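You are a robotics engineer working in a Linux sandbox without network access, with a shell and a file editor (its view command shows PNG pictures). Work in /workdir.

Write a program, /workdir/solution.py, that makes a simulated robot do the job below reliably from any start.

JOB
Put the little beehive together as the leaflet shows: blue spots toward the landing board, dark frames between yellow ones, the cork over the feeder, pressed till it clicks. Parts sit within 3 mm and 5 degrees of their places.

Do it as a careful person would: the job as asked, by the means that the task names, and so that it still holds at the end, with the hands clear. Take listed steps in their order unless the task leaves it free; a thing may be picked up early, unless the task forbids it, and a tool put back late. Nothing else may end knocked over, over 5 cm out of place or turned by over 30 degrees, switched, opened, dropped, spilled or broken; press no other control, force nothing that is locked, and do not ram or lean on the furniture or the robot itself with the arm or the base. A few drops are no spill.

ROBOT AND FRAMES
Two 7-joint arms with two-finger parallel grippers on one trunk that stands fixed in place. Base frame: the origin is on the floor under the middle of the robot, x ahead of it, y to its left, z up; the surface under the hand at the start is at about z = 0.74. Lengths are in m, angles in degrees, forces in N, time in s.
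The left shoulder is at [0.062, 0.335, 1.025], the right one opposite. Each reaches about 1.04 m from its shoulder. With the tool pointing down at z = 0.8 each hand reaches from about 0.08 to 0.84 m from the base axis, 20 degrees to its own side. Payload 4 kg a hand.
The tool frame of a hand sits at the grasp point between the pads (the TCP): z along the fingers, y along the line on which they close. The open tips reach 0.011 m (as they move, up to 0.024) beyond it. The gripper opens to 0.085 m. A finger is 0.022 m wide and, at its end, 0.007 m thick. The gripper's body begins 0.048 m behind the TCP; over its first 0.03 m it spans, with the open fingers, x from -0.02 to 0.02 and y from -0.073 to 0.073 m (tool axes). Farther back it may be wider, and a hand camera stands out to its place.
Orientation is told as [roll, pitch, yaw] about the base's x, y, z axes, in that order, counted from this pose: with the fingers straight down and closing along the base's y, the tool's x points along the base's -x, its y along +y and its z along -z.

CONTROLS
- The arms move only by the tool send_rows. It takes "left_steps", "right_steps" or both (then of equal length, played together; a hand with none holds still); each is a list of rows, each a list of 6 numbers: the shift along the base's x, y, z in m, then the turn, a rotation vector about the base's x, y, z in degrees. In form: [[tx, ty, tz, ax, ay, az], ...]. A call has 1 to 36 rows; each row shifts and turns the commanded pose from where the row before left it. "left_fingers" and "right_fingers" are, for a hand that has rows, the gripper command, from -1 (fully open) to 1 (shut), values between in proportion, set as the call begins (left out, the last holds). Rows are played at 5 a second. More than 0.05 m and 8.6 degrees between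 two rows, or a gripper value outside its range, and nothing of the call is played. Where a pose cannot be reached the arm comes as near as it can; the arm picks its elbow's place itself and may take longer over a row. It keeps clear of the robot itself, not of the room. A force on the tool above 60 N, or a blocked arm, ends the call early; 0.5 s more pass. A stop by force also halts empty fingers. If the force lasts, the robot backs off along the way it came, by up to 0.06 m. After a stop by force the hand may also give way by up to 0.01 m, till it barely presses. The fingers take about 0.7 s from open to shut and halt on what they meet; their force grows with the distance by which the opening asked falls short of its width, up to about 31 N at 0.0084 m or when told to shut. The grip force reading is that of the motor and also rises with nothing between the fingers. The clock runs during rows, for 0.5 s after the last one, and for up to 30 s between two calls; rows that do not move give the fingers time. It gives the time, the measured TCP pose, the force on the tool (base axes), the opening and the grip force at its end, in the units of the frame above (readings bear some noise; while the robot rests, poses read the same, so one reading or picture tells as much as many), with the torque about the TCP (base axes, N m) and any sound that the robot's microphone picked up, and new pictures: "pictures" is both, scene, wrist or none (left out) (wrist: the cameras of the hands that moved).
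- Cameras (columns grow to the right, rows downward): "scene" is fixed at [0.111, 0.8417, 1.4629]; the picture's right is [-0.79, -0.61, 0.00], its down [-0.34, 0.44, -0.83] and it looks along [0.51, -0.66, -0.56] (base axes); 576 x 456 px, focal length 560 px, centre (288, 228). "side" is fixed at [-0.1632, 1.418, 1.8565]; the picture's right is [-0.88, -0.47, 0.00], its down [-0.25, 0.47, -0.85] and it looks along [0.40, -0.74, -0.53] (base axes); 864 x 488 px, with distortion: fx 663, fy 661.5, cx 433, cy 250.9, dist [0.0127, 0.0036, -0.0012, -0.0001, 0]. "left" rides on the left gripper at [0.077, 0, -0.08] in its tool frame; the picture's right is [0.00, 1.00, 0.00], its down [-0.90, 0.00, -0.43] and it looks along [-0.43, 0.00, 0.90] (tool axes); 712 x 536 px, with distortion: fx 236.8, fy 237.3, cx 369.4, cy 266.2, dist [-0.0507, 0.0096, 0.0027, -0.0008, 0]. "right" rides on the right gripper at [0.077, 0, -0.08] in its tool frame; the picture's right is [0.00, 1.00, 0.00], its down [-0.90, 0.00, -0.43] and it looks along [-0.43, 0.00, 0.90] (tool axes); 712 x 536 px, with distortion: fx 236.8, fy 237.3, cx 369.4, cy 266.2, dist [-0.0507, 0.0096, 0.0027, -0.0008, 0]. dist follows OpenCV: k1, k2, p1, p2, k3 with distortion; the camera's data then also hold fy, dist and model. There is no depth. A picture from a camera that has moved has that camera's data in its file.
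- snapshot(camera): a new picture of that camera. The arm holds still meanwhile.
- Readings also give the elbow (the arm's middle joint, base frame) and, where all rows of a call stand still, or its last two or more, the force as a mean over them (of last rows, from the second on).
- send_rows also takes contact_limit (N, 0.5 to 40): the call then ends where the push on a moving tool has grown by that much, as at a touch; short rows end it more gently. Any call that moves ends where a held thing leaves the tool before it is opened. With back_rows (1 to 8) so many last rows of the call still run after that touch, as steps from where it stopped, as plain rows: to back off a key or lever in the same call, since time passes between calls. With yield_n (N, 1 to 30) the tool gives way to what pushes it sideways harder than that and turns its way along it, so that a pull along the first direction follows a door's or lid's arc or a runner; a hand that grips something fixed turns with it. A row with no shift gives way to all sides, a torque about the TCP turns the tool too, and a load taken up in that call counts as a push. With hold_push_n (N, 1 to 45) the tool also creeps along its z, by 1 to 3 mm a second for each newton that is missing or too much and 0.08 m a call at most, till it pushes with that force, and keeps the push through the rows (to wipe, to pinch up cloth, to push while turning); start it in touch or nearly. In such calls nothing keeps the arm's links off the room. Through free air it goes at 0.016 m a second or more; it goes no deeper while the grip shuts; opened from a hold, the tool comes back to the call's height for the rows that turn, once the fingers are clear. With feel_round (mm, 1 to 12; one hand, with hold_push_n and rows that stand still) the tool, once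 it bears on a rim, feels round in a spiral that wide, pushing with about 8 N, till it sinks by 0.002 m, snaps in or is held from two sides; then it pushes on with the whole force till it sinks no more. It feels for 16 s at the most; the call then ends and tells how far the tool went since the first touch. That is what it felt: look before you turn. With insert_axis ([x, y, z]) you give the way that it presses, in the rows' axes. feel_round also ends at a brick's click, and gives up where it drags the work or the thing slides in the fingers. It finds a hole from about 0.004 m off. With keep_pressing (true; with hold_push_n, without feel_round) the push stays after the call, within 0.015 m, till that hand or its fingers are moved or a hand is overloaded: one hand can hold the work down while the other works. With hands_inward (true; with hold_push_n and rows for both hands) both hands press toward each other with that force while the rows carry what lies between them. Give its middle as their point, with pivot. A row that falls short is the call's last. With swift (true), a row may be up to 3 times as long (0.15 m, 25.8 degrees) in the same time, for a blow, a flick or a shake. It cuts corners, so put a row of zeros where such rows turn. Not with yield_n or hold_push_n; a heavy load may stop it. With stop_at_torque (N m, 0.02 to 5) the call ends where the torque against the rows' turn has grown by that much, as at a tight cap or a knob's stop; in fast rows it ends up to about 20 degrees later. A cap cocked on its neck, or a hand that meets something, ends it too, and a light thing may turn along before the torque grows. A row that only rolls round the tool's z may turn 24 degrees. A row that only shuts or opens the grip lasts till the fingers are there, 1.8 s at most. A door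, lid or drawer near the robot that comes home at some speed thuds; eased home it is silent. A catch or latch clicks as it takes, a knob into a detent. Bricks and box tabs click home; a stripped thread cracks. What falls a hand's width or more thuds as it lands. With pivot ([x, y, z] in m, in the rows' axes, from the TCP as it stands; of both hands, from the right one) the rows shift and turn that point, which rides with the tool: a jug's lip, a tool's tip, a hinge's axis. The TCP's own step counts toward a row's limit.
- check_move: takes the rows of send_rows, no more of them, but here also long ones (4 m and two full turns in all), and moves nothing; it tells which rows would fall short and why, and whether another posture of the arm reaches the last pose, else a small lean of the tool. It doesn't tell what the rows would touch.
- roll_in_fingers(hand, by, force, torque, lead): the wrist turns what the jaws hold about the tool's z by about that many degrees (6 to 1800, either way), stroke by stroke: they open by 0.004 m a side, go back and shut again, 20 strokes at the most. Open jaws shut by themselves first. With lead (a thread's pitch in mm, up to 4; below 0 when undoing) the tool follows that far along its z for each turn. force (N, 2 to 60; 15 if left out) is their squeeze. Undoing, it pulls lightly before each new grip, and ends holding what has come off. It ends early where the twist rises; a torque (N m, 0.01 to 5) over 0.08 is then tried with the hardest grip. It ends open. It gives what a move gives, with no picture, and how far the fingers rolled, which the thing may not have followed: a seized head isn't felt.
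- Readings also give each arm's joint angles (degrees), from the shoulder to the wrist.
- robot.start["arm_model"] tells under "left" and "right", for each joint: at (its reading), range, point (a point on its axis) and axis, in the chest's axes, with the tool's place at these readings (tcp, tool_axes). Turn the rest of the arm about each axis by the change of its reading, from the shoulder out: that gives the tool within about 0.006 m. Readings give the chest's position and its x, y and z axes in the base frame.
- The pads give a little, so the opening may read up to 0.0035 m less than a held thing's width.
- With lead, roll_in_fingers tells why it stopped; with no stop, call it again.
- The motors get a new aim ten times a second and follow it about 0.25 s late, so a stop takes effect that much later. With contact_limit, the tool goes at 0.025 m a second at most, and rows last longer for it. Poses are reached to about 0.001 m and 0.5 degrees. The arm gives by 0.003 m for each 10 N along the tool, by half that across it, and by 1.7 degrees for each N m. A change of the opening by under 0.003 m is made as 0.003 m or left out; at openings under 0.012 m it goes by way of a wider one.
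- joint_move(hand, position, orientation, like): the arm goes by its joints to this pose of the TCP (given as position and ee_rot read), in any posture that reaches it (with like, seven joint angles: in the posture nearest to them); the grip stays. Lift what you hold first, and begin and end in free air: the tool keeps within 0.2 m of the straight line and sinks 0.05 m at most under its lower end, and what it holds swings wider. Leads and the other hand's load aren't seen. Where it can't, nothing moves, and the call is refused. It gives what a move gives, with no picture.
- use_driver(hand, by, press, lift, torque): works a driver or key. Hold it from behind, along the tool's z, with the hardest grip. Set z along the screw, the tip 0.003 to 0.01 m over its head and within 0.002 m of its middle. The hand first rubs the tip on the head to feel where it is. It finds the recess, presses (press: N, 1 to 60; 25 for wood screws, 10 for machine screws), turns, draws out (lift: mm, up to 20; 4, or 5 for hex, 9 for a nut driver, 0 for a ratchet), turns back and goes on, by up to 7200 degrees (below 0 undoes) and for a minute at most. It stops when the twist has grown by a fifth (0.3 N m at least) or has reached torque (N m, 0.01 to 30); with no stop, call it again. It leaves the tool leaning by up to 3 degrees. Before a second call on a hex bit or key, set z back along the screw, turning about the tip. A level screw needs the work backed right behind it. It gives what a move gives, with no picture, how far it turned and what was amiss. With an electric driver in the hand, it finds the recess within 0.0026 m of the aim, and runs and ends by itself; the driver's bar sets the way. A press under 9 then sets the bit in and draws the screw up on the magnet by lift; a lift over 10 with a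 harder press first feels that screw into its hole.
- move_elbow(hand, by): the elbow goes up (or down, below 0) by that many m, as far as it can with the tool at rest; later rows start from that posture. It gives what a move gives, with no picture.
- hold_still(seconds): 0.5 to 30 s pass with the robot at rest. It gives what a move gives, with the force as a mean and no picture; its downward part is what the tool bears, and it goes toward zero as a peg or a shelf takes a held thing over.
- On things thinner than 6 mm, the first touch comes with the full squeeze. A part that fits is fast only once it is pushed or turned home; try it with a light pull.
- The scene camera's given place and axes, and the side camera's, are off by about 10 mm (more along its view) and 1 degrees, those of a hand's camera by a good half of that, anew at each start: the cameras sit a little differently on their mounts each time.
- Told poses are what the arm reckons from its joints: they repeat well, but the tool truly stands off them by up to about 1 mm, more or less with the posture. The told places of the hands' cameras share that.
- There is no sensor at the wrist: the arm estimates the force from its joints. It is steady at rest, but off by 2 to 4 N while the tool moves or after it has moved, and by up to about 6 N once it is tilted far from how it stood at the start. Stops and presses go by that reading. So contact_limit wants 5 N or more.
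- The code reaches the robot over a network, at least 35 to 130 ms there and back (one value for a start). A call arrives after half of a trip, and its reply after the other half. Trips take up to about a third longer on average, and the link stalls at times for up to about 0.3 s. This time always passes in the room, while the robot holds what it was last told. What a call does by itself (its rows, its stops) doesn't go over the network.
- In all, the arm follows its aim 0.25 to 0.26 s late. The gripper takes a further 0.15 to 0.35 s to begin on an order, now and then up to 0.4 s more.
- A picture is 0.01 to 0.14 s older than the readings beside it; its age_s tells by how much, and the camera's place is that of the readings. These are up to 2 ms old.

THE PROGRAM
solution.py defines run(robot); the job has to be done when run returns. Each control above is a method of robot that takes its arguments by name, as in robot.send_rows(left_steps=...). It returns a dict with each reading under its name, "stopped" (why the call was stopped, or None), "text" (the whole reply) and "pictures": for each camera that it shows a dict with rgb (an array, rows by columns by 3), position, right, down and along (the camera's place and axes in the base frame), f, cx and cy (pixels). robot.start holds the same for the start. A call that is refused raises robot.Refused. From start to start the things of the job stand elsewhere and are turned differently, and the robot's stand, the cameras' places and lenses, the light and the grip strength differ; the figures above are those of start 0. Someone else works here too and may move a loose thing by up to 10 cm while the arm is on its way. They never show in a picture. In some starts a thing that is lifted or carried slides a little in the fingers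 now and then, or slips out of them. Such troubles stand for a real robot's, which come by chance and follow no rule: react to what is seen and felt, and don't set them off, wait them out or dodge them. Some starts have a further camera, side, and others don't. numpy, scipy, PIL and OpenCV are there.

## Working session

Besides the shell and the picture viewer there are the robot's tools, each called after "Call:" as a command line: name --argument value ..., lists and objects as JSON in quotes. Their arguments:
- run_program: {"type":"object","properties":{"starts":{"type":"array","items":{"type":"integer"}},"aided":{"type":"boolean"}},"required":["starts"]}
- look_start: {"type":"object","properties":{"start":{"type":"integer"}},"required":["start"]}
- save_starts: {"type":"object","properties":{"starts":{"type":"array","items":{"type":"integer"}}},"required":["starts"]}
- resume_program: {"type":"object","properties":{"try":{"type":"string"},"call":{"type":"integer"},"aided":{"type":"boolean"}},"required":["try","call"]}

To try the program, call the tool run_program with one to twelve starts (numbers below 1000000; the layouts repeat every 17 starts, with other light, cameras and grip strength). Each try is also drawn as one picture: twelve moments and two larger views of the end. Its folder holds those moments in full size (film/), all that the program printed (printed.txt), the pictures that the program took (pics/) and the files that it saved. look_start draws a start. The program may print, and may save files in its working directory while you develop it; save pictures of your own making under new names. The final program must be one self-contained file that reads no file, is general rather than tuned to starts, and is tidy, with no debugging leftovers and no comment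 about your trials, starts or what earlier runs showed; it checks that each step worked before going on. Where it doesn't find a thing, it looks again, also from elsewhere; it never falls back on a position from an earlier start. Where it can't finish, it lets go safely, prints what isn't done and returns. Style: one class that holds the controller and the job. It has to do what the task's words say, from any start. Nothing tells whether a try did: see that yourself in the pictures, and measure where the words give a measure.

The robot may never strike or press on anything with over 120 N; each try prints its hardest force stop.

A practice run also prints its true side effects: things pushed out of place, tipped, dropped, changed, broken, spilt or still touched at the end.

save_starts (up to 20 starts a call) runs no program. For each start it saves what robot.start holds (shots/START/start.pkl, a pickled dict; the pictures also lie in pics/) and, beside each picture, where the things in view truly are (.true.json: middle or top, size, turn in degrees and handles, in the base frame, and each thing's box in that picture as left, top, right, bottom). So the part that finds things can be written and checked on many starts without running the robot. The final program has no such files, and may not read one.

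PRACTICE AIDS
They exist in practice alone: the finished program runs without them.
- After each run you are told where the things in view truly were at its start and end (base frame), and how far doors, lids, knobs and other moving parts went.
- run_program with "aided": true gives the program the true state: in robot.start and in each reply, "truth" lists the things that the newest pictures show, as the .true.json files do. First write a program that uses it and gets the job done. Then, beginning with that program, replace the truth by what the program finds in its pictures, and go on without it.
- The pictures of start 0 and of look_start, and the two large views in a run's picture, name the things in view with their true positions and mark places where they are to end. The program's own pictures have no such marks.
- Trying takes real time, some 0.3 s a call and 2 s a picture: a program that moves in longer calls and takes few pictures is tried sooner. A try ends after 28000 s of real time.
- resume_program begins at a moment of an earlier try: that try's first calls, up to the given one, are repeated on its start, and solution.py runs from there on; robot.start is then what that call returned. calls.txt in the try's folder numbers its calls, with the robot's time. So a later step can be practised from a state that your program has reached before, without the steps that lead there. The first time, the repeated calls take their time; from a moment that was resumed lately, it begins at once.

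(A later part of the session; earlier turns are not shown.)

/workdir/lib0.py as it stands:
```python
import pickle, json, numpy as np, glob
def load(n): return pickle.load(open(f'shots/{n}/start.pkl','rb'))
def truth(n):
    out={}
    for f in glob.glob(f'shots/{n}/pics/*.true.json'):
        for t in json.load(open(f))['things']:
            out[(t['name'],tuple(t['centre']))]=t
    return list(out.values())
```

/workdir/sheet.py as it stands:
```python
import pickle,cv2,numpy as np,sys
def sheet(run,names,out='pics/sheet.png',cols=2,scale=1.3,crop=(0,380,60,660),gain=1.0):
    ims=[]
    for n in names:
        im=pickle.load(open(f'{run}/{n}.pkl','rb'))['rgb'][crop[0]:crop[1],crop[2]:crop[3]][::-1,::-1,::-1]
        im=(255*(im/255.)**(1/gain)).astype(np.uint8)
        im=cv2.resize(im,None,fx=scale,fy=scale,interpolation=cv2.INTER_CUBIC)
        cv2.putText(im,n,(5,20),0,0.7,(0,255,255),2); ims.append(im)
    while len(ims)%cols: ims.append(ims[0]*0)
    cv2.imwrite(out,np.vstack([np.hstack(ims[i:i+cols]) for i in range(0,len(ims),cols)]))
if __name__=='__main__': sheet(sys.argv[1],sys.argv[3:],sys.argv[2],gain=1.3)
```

View /workdir/pics/s1.png

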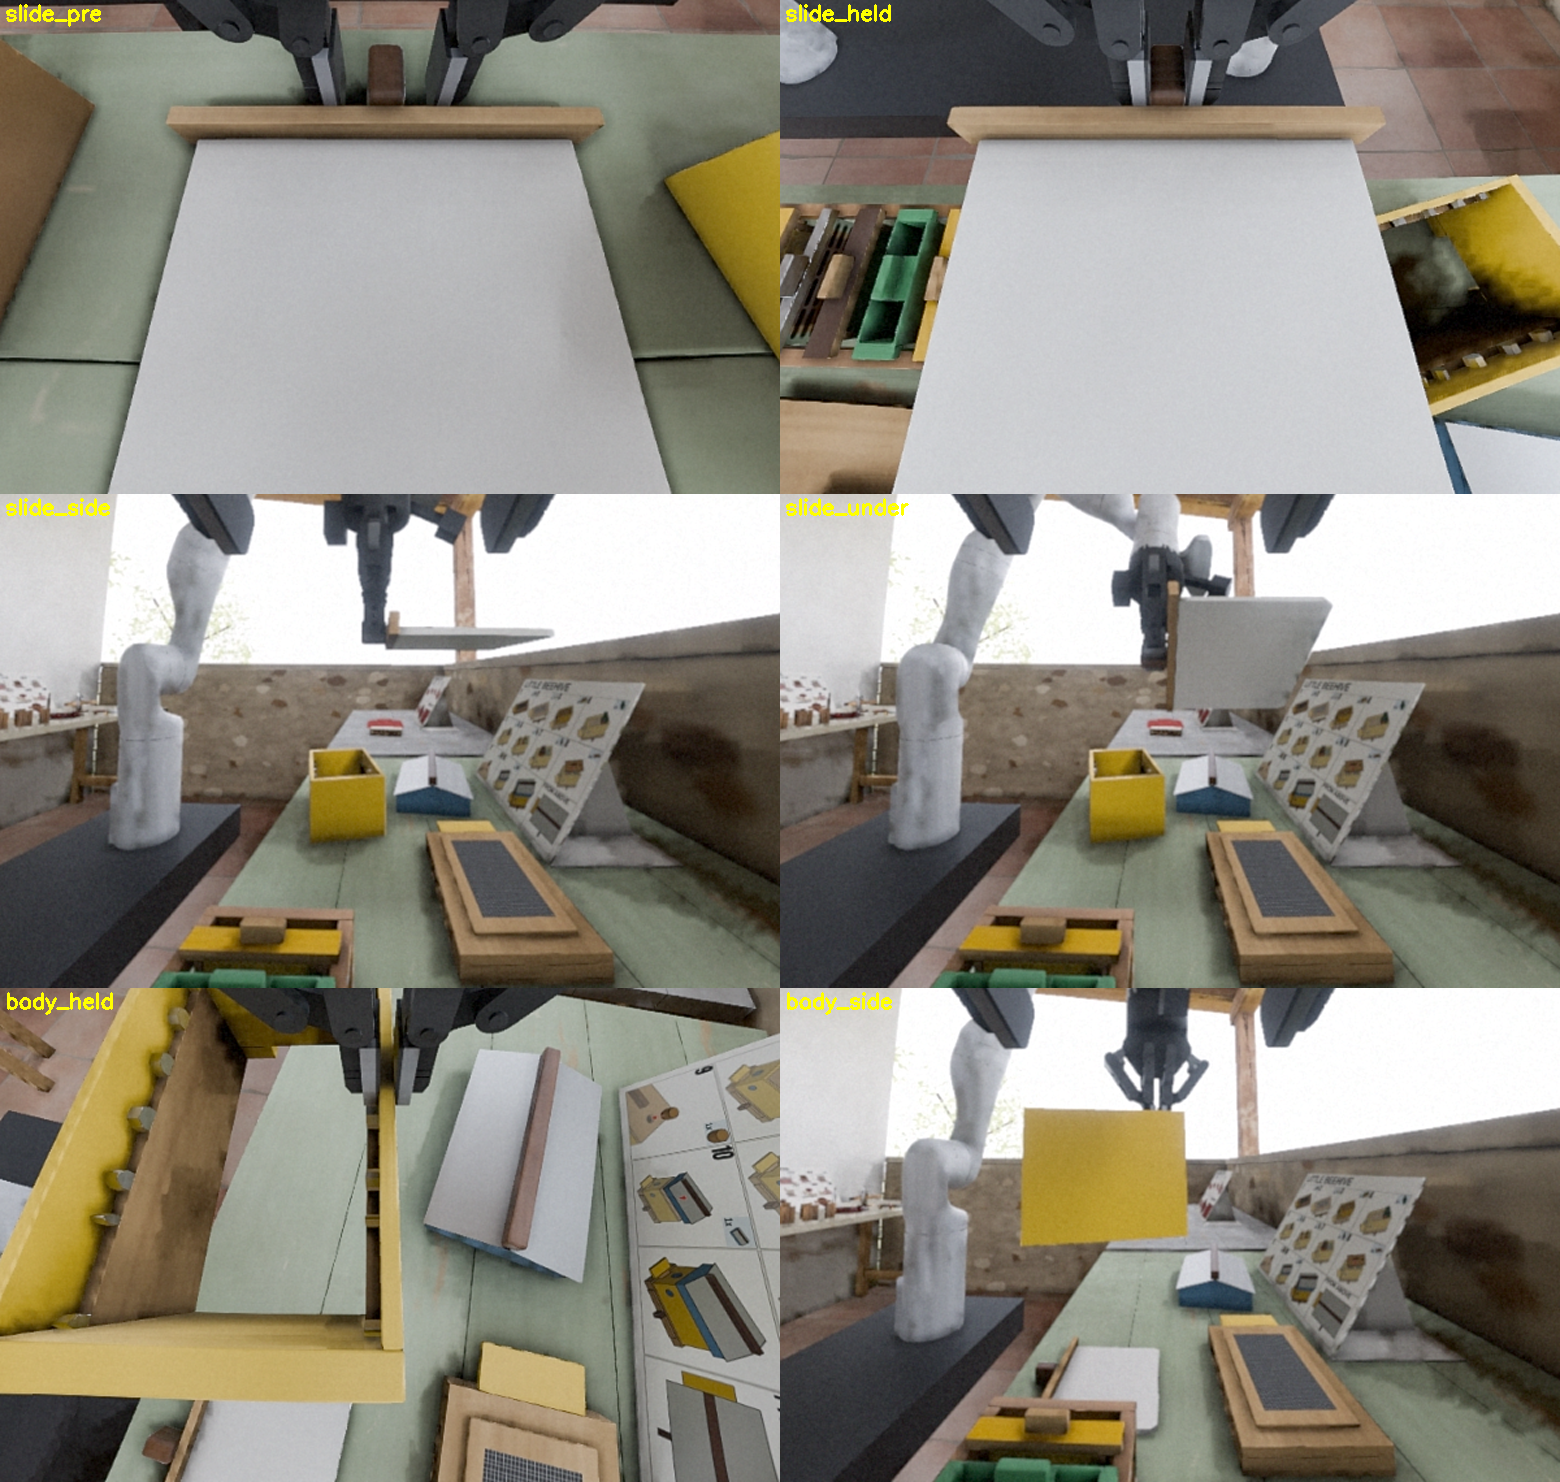

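View /workdir/pics/s2.png

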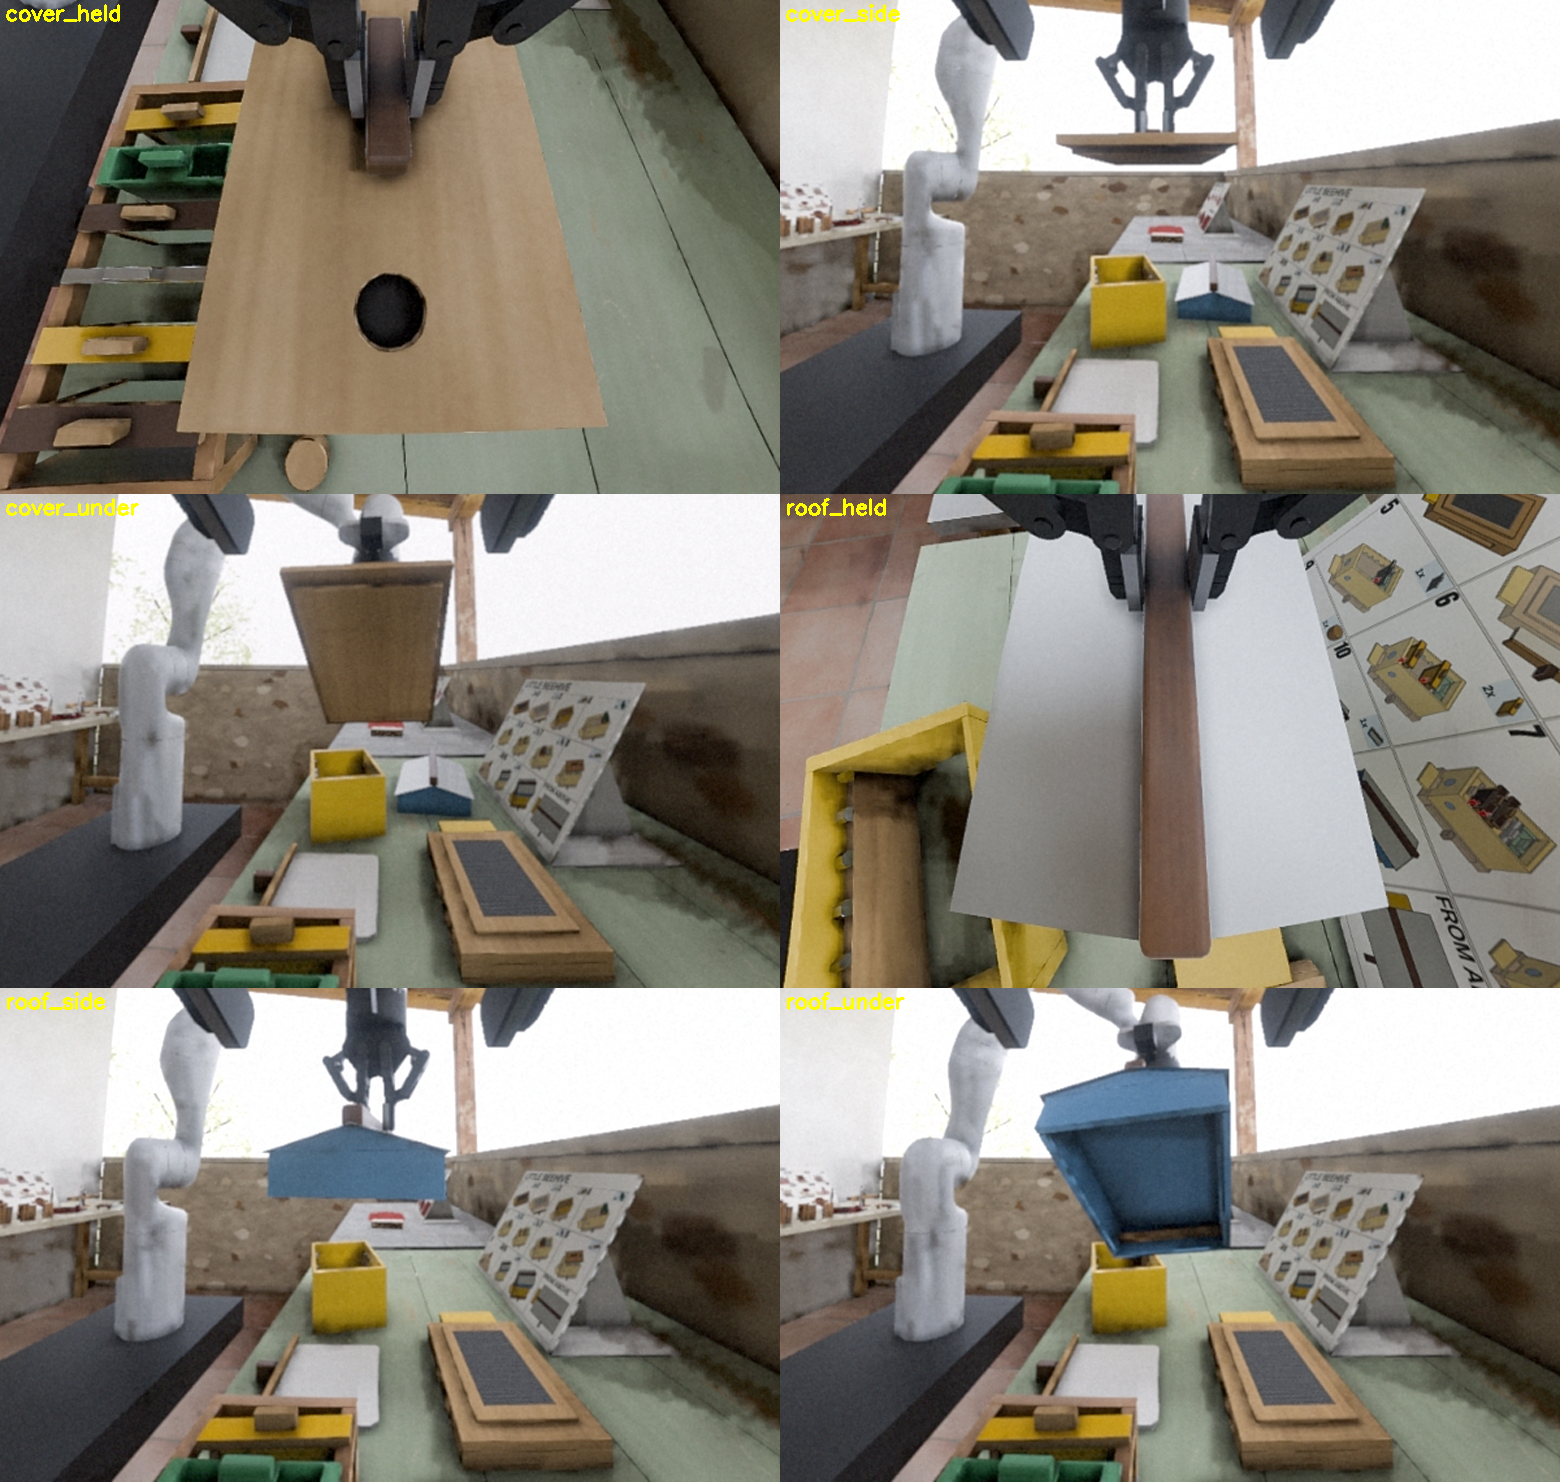

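View /workdir/pics/s3.png

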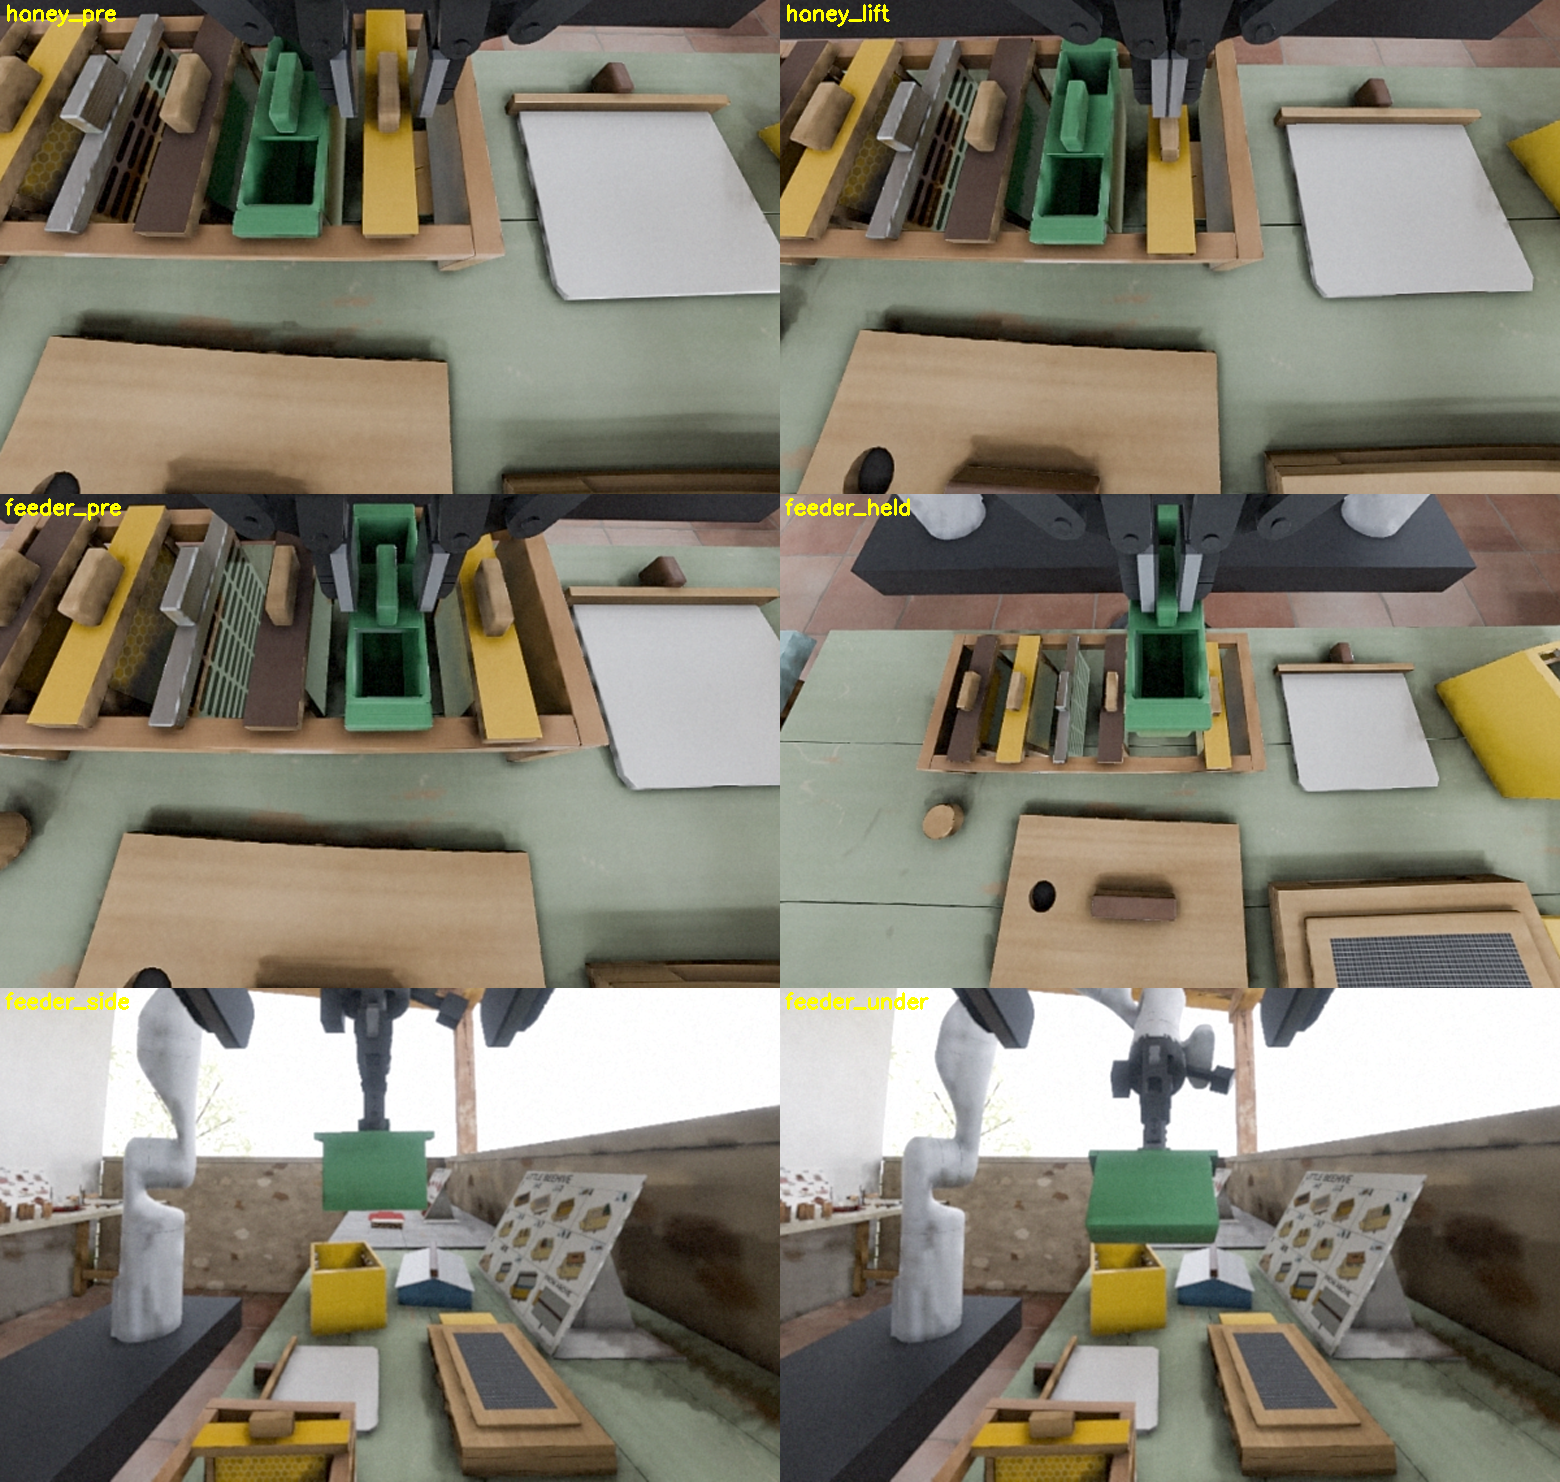

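View /workdir/pics/s4.png

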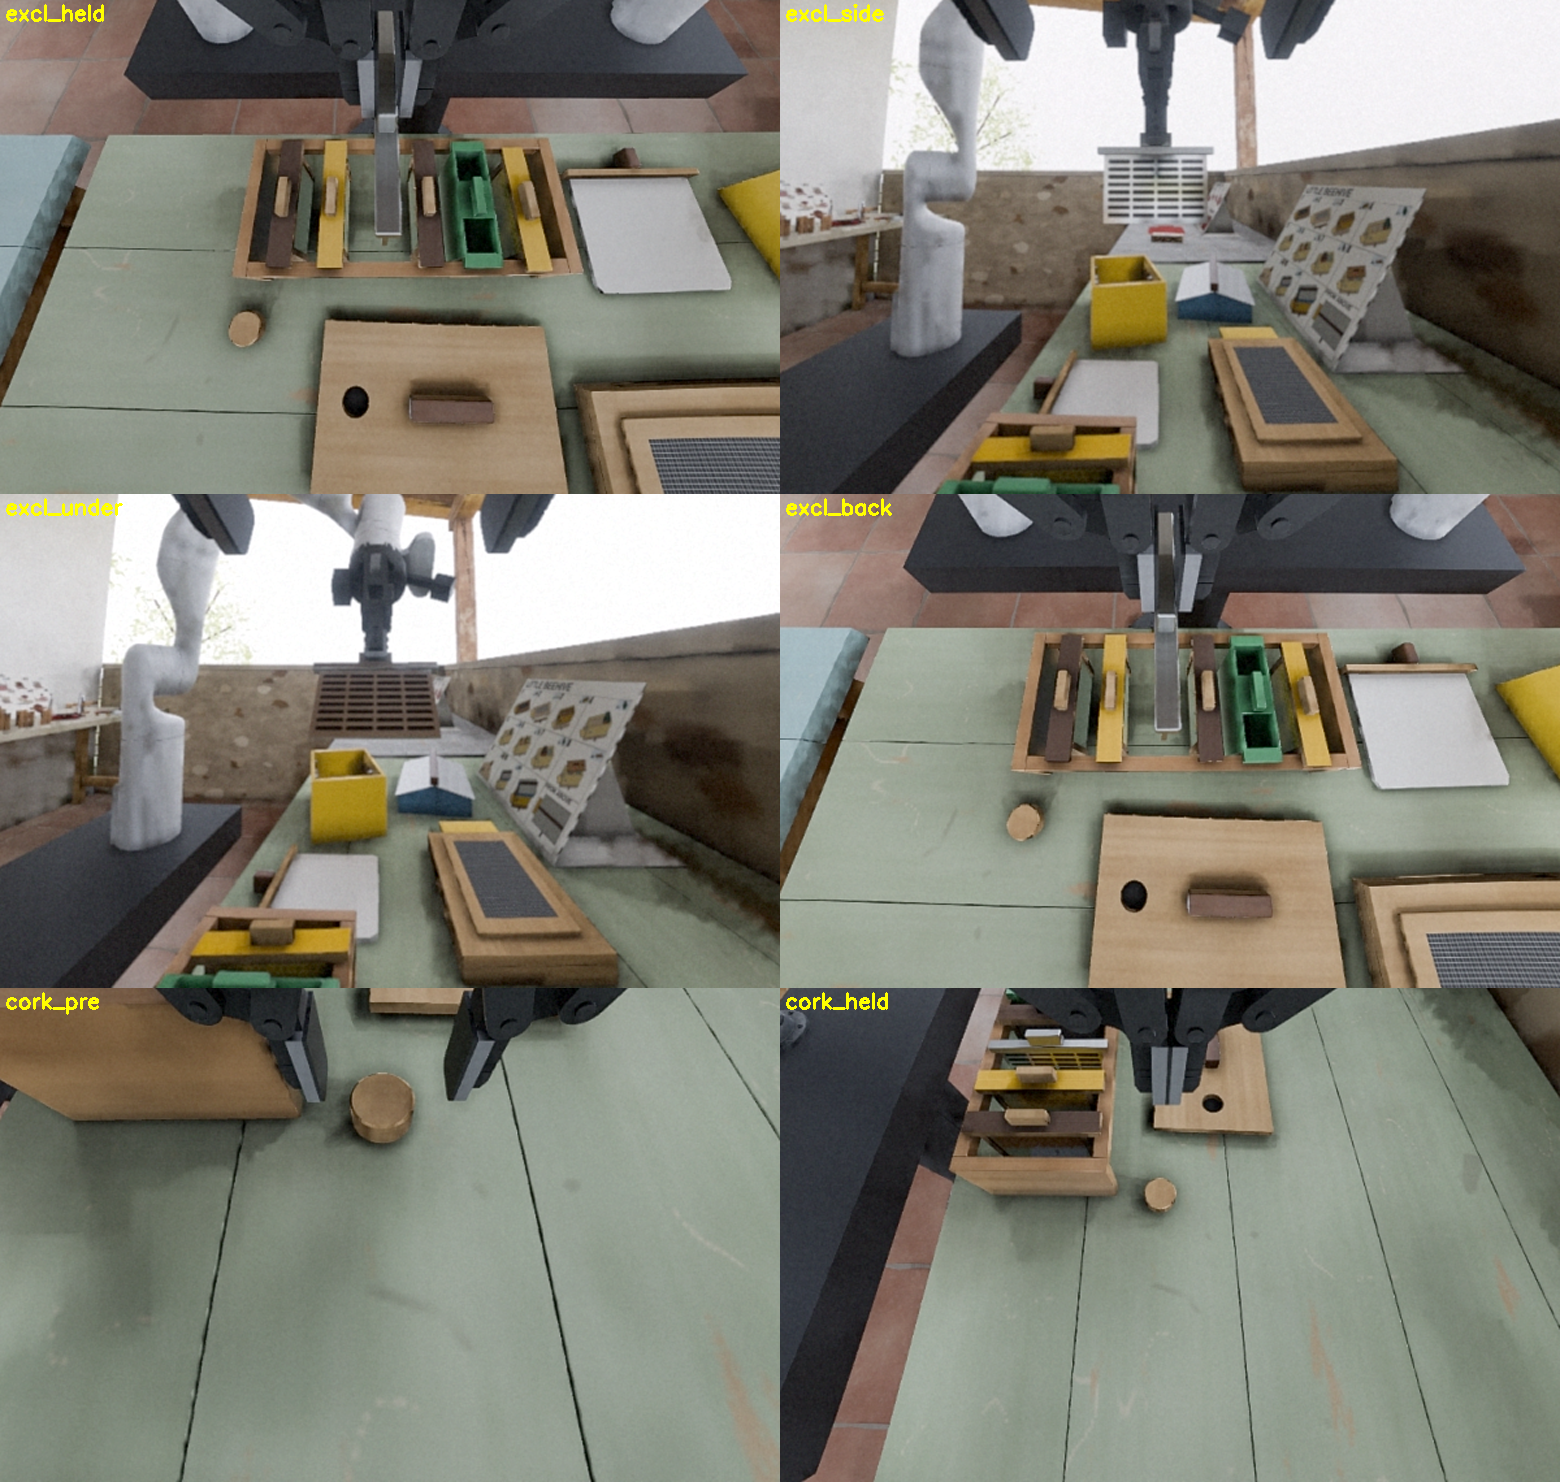

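```bash
cd /workdir; python3 - <<'E'
from sheet import sheet
sheet('runs/008_start7',['cover_side','cover_under','roof_side','roof_under','excl_side','feeder_side'],'pics/s1.png',cols=2,scale=4,crop=(170,360,260,470),gain=1.8)
E
cat m3.py; grep -n "gripped\|WEIGHT\|honey" runs/008_start7/printed.txt | cut -c1-250
```

```text
from meas import *
pics={p.name:p for p in map(Pic,sorted(glob.glob('runs/004_start7/*.pkl')))}
par,dv=pickle.load(open('m2.pkl','rb'))
for n,p in pics.items(): p.cam=p.cam0@exp6(np.array([par['lc%d'%i] for i in range(6)]))@exp6(dv[n])
F=flat(par['fx'],par['fy'],par['fyaw']); B=flat(par['bx'],par['by'],par['byaw']); Cv=flat(par['cx'],par['cy'],par['cyaw'])
def XZ(y): return T(np.array([[1,0,0],[0,0,1],[0,-1,0.]]).T,[0,y,0])
def YZ(x): return T(np.array([[0,1,0],[0,0,1],[1,0,0.]]).T,[x,0,0])
def XY(z): return T(p=[0,0,z])
def O(n,M,x0,x1,y0,y1,res=.00015,g=.6): 
    im=pics[n].ortho(M,x0,x1,y0,y1,res); return grid((255*(im/255.)**g).astype(np.uint8),x0,y1,res)
def stack(L):
    w=max(i.shape[1] for i in L); return np.vstack([np.pad(i,((0,4),(0,w-i.shape[1]),(0,0))) for i in L])
if __name__=='__main__':
  cv2.imwrite('pics/s1.png',stack([O('fl_slot',F@XZ(-.07),-.12,.12,-.005,.04),O('fl_slot',F@XY(.008),-.12,.12,-.08,-.02),O('bo_180',B@XZ(-.052),-.11,.11,.05,.11),O('bo_top3',B@XY(.086),-.11,.11,-.07,-.03),O('bo_top3',B@XY(.086),-.11,.11,.03,.07)]))
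25:gripped slide 0.0141 35.3 [2.1, 1.7, 1.7]
28:slide WEIGHT [-0.37, 1.82, -0.32] [-0.22, 0.12, -0.15] 0.0141
42:gripped body 0.0061 34.8 [0.7, 0.2, 2.0]
45:body WEIGHT [1.11, 0.62, -1.17] [0.0, 0.08, 0.03] 0.0061
57:gripped honey 0.008 35.9 [-0.6, -0.3, 0.5]
60:honey WEIGHT [-0.39, 0.67, 0.7] [-0.15, 0.04, -0.05] 0.0
74:gripped feeder 0.008 36.1 [0.7, 0.0, 0.5]
77:feeder WEIGHT [0.66, -0.49, -0.2] [-0.03, 0.19, -0.03] 0.008
91:gripped excl 0.008 36.2 [0.7, -1.3, 0.3]
94:excl WEIGHT [1.36, 1.13, 0.94] [-0.18, 0.19, 0.02] 0.008
108:gripped cover 0.016 35.7 [0.4, 1.6, 2.1]
111:cover WEIGHT [0.46, 0.38, -1.39] [0.04, 0.2, 0.03] 0.016
125:gripped cork 0.0 29.0 [-0.1, 1.1, -0.5]
128:cork WEIGHT [-0.4, -0.11, -0.1] [0.0, -0.08, -0.02] 0.0
142:gripped roof 0.0181 36.0 [0.5, 1.5, 0.6]
145:roof WEIGHT [0.9, 0.21, -3.48] [0.02, 0.25, -0.07] 0.0181
```

View /workdir/pics/s1.png

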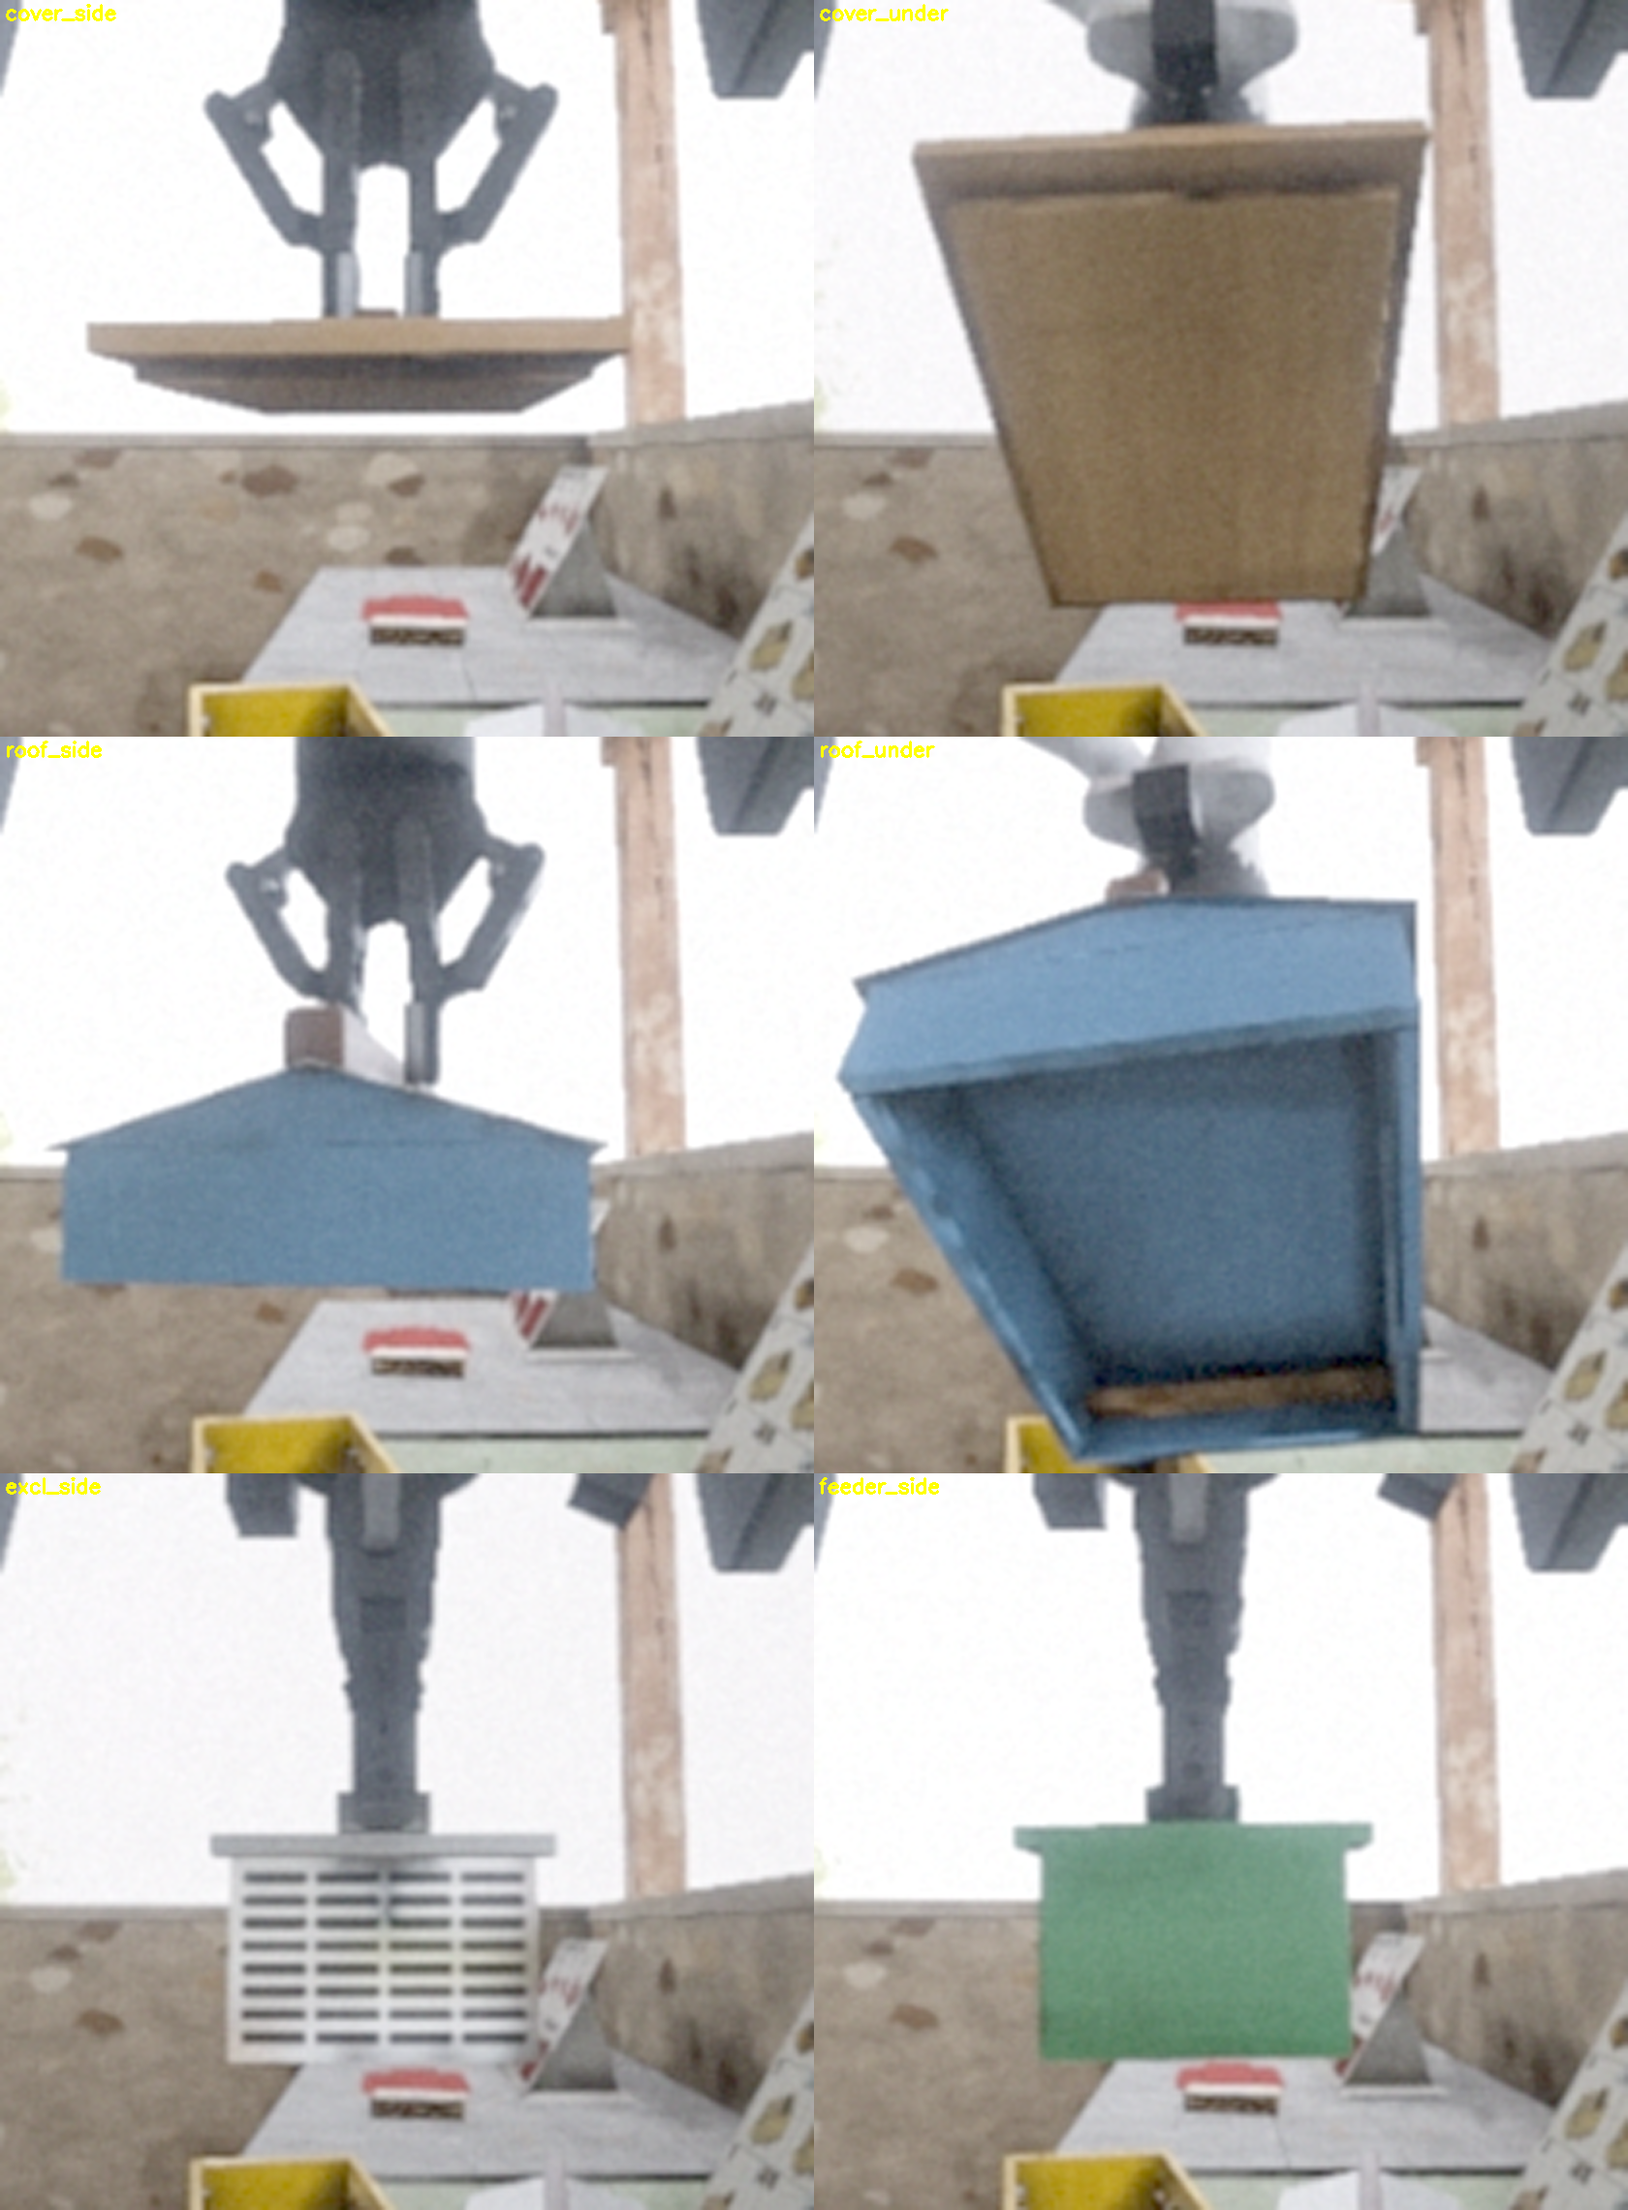

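```bash
cd /workdir; cat lay.py; python3 lay.py; ls -t pics | head -3; cat runs/007_start2/solution.py | head -70; cat runs/007_start2/printed.txt | cut -c1-220 | head -50
```

```text
from lib0 import *
import cv2
ims=[]
S=330
def px(P): P=np.atleast_2d(P); return np.c_[(0.72-P[:,1])*S,(1.05-P[:,0])*S].round().astype(np.int32)
def R(c,yaw,x0,x1,y0,y1):
    a=np.radians(yaw); M=np.array([[np.cos(a),-np.sin(a)],[np.sin(a),np.cos(a)]])
    return np.array([[x0,y0],[x1,y0],[x1,y1],[x0,y1]])@M.T+c[:2]
for n in range(17):
    im=np.full((300,440,3),255,np.uint8); T={t['name']:t for t in truth(n)}
    for k,t in T.items():
        l,w=t['size'][0]/2,t['size'][1]/2
        col={'hive body':(0,200,220),'hive roof':(200,100,0),'floor slide':(170,170,170),'leaflet':(200,200,255)}.get(k,(60,110,160))
        if 'frame' in k or 'feeder' in k or 'queen' in k: continue
        cv2.fillPoly(im,[px(R(t['centre'],t['yaw'],-l,l,-w,w))],col)
    f=T['hive feeder']['centre']; cv2.fillPoly(im,[px(R(np.array([f[0],f[1]-.063]),-90,-.148,.148,-.064,.064))],(0,140,0))
    t=T['hive floor']; cv2.polylines(im,[px(R(t['centre'],t['yaw'],.0185-.082,.0185+.082,-.235,-.07))],True,(0,0,255),1)
    cv2.line(im,tuple(px([f[0]-.11,1])[0]),tuple(px([f[0]-.11,-1])[0]),(0,0,0))
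    for y in(.335,-.335):
        cv2.circle(im,tuple(px([.06,y])[0]),int(.68*S),(255,0,255),1)
    cv2.putText(im,str(n),(5,20),0,.7,0,2); im[-1]=0; im[:,-1]=0
    ims.append(im)
ims+=[ims[0]*0]*3
cv2.imwrite('pics/s1.png',np.vstack([np.hstack(ims[4*i:4*i+4]) for i in range(5)]))
s1.png
s4.png
s3.png
import sys; sys.path.insert(0,'/workdir')
from kit import *
Z=[[0.]*6]
def run(robot):
    k=Kit(robot); h='left'
    def fl():
        r=robot.snapshot(camera='scene'); t=[t for t in r['truth'] if t['name']=='hive floor'][0]
        a=np.radians(t['yaw']); return np.array([t['centre'][0]+.0185*np.cos(a),t['centre'][1]+.0185*np.sin(a),t['yaw']])
    jm(k,'right',[0.35,-0.5,1.05],-200)
    jm(k,h,[0.5,0.2,1.05],180)
    f=fl()
    for N,fing in [(8,-1),(25,-1),(15,1),(15,-.7)]:
        k.goy(h,[f[0],f[1],0.81],f[2]+270,left_fingers=fing)
        k.goy(h,[f[0],f[1],0.77],f[2]+270,contact_limit=6)
        k.send(h,Z*6,hold_push_n=N)
        for d in ([-.05,0,0],[.05,0,0],[0,.04,0],[0,-.04,0],[-.05,0,-12],[.05,0,12]):
            p0=np.r_[k.last['left_position'][:2],k.last['left_ee_rot'][2]]
            k.send(h,[[d[0]/15,d[1]/15,0,0,0,d[2]/15]]*15,hold_push_n=N)
            g=fl(); p1=np.r_[k.last['left_position'][:2],k.last['left_ee_rot'][2]]
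            print(N,fing,d,'hand',((p1-p0)*[1e3,1e3,1]).round(0),'floor',((g-f)*[1e3,1e3,1]).round(0),k.last['left_position'][2],k.last['left_ee_rot'],k.last['left_force'],k.last['left_finger_gap'],k.last['stopped']); f=g
        k.send(h,[[0,0,0.01,0,0,0]]*3); k.yaw[h]=k.last['left_ee_rot'][2]%360; f=fl()
jm right [-29.6   4.2   0.  101.4  -0.   74.3   9.6] [-25.2, 4.3, 5.8, 101.3, -0.4, 74.3, 10.9] [0.35, -0.4997, 1.05] [0.1, 0.1, 159.8] None 7.5
jm left [ 17.1  21.1   0.   79.5   0.   79.4 -17.1] [17.4, 20.8, 1.6, 80.0, -0.6, 79.2, -15.7] [0.4999, 0.2004, 1.0501] [0.0, 0.0, 179.9] None 15.8
go left [ 0.5952 -0.0102  0.81  ] 190.0 0 err 0.8mm 0.2deg None F [1.0, -0.2, 0.8] J [33.7, 56.7, 3.1, 59.1, -2.9, 64.5, -40.9] t 18.7
go left [ 0.5952 -0.0102  0.77  ] 190.0 0 err 12.6mm 0.2deg stopped in row 1 (left hand): the force on the tool changed by as much as was asked; the commanded pose now lies on the row's line, as far along as the tool got
8 -1 [-0.05, 0, 0] hand [-45.   0.   0.] floor [-39.  -3.   0.] 0.7822 [0.4, 0.4, -169.8] [3.2, 1.1, 7.9] 0.0858 None
8 -1 [0.05, 0, 0] hand [44. -1. -0.] floor [44.  0.  0.] 0.7823 [0.0, 0.0, -169.9] [-4.1, 0.9, 7.5] 0.0858 None
8 -1 [0, 0.04, 0] hand [ 2. 37. -0.] floor [ 3. 18.  0.] 0.7817 [0.8, 0.1, -170.0] [0.9, -4.2, 8.0] 0.0866 None
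8 -1 [0, -0.04, 0] hand [ 1. -5.  0.] floor [ 0. -1.  0.] 0.7827 [-0.4, 0.0, -169.9] [-1.5, 1.2, 1.2] 0.0855 stopped in row 6 (left hand): the held thing left the tool; the commanded pose is now the measured one
8 -1 [-0.05, 0, -12] hand [-46.  -1. 348.] floor [-32.  -3.  -4.] 0.7825 [0.0, 0.3, 178.6] [3.0, -1.8, 7.4] 0.0855 None
8 -1 [0.05, 0, 12] hand [  47.    0. -349.] floor [40.  3.  5.] 0.7823 [0.0, 0.1, -170.1] [-0.5, 1.2, 8.0] 0.0855 None
go left [0.6105 0.0038 0.81  ] 191.0 0 err 0.9mm 0.3deg None F [-0.1, 1.0, 0.1] J [32.1, 57.6, 3.6, 57.1, -3.1, 65.6, -40.0] t 45.5
go left [0.6105 0.0038 0.77  ] 191.0 0 err 12.7mm 0.2deg stopped in row 1 (left hand): the force on the tool changed by as much as was asked; the commanded pose now lies on the row's line, as far along as the tool got F 
25 -1 [-0.05, 0, 0] hand [-38.   0.   0.] floor [-33.  -3.   0.] 0.7816 [0.9, 1.2, -169.0] [11.2, 0.0, 24.7] 0.0873 None
25 -1 [0.05, 0, 0] hand [34. -3.  0.] floor [34. -2. -1.] 0.7805 [0.0, 0.0, -169.0] [-13.5, 2.7, 26.6] 0.0881 None
25 -1 [0, 0.04, 0] hand [ 7. 14. -0.] floor [ 7. 13.  0.] 0.7836 [2.1, 0.4, -169.2] [0.6, 0.0, 3.2] 0.0855 stopped in row 10 (left hand): the held thing left the tool; the commanded pose is now the measured one
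25 -1 [0, -0.04, 0] hand [  3. -38.   0.] floor [ -1. -20.   0.] 0.7818 [1.0, 0.7, -169.2] [-3.7, 9.1, 25.3] 0.0866 None
25 -1 [-0.05, 0, -12] hand [-12.  -5.  -5.] floor [-16. -10.  -2.] 0.7824 [2.3, 1.6, -173.8] [-1.2, 0.2, 2.7] 0.0858 stopped in row 8 (left hand): the held thing left the tool; the commanded pose is now the measured one
25 -1 [0.05, 0, 12] hand [51. -4. 12.] floor [ 45. -10.   5.] 0.781 [2.3, 2.0, -162.0] [-6.4, 2.3, 24.5] 0.0866 None
go left [ 0.6462 -0.028   0.81  ] 193.0 0 err 0.5mm 0.4deg None F [-0.4, 1.6, -0.2] J [32.7, 64.9, 4.5, 40.3, -4.1, 74.4, -42.7] t 72.2
go left [ 0.6462 -0.028   0.77  ] 193.0 0 err 25.8mm 0.4deg stopped in row 2 (left hand): the force on the tool changed by as much as was asked; the commanded pose now lies on the row's line, as far along as the tool got
15 1 [-0.05, 0, 0] hand [-45.  -2.   0.] floor [-41.  -3.  -6.] 0.7957 [0.4, 0.3, -167.0] [1.9, 0.5, 18.0] 0.0 None
15 1 [0.05, 0, 0] hand [48. -1. -0.] floor [47. -1. -1.] 0.7955 [0.4, 0.1, -167.1] [-1.1, 0.2, 15.1] 0.0 None
15 1 [0, 0.04, 0] hand [ 0. 41.  0.] floor [ 1. 35.  1.] 0.7957 [0.5, 0.3, -166.9] [-0.8, -1.9, 16.1] 0.0 None
15 1 [0, -0.04, 0] hand [  0. -34.   0.] floor [ -0. -32.  -1.] 0.7958 [-0.2, 0.2, -166.9] [0.7, 7.5, 16.0] 0.0 None
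15 1 [-0.05, 0, -12] hand [-48.  -5. -12.] floor [-46.  -5.  -8.] 0.7957 [0.3, 0.7, -179.3] [1.6, 2.0, 16.0] 0.0 None
15 1 [0.05, 0, 12] hand [46. -3. 12.] floor [44. -2.  6.] 0.7957 [0.5, 0.2, -167.2] [-3.2, -1.0, 15.5] 0.0 None
go left [ 0.6513 -0.0365  0.81  ] 184.0 0 err 0.7mm 0.4deg None F [0.8, 0.5, -0.4] J [32.3, 67.7, 3.0, 34.2, -3.1, 78.5, -34.5] t 100.6
go left [ 0.6513 -0.0365  0.77  ] 184.0 0 err 17.2mm 0.1deg stopped in row 2 (left hand): the force on the tool changed by as much as was asked; the commanded pose now lies on the row's line, as far along as the tool got
15 -0.7 [-0.05, 0, 0] hand [-42.  -0.   0.] floor [-39.  -2.   1.] 0.7873 [0.4, 0.8, -175.9] [0.5, 1.2, -0.5] 0.0736 stopped in row 15 (left hand): the held thing left the tool; the commanded pose is now the measured one
15 -0.7 [0.05, 0, 0] hand [49. -3.  0.] floor [44. -7. -4.] 0.7872 [0.7, 0.8, -175.9] [-6.0, 2.3, 13.9] 0.0718 None
15 -0.7 [0, 0.04, 0] hand [ 4. 35.  0.] floor [2. 9. 0.] 0.7868 [2.3, 1.4, -175.9] [1.5, -5.9, 14.7] 0.0722 None
15 -0.7 [0, -0.04, 0] hand [  0. -29.   0.] floor [ -1. -17.   0.] 0.7875 [-0.2, 1.2, -175.8] [-1.1, 5.5, 14.2] 0.0718 None
15 -0.7 [-0.05, 0, -12] hand [-48.  -5. 348.] floor [-45.  -8.  -7.] 0.7871 [0.8, 1.5, 172.4] [2.3, 0.6, 15.8] 0.0722 None
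15 -0.7 [0.05, 0, 12] hand [  43.   -0. -349.] floor [40. -2.  5.] 0.7865 [0.4, 0.7, -176.2] [-8.5, 4.0, 15.6] 0.0725 None
```

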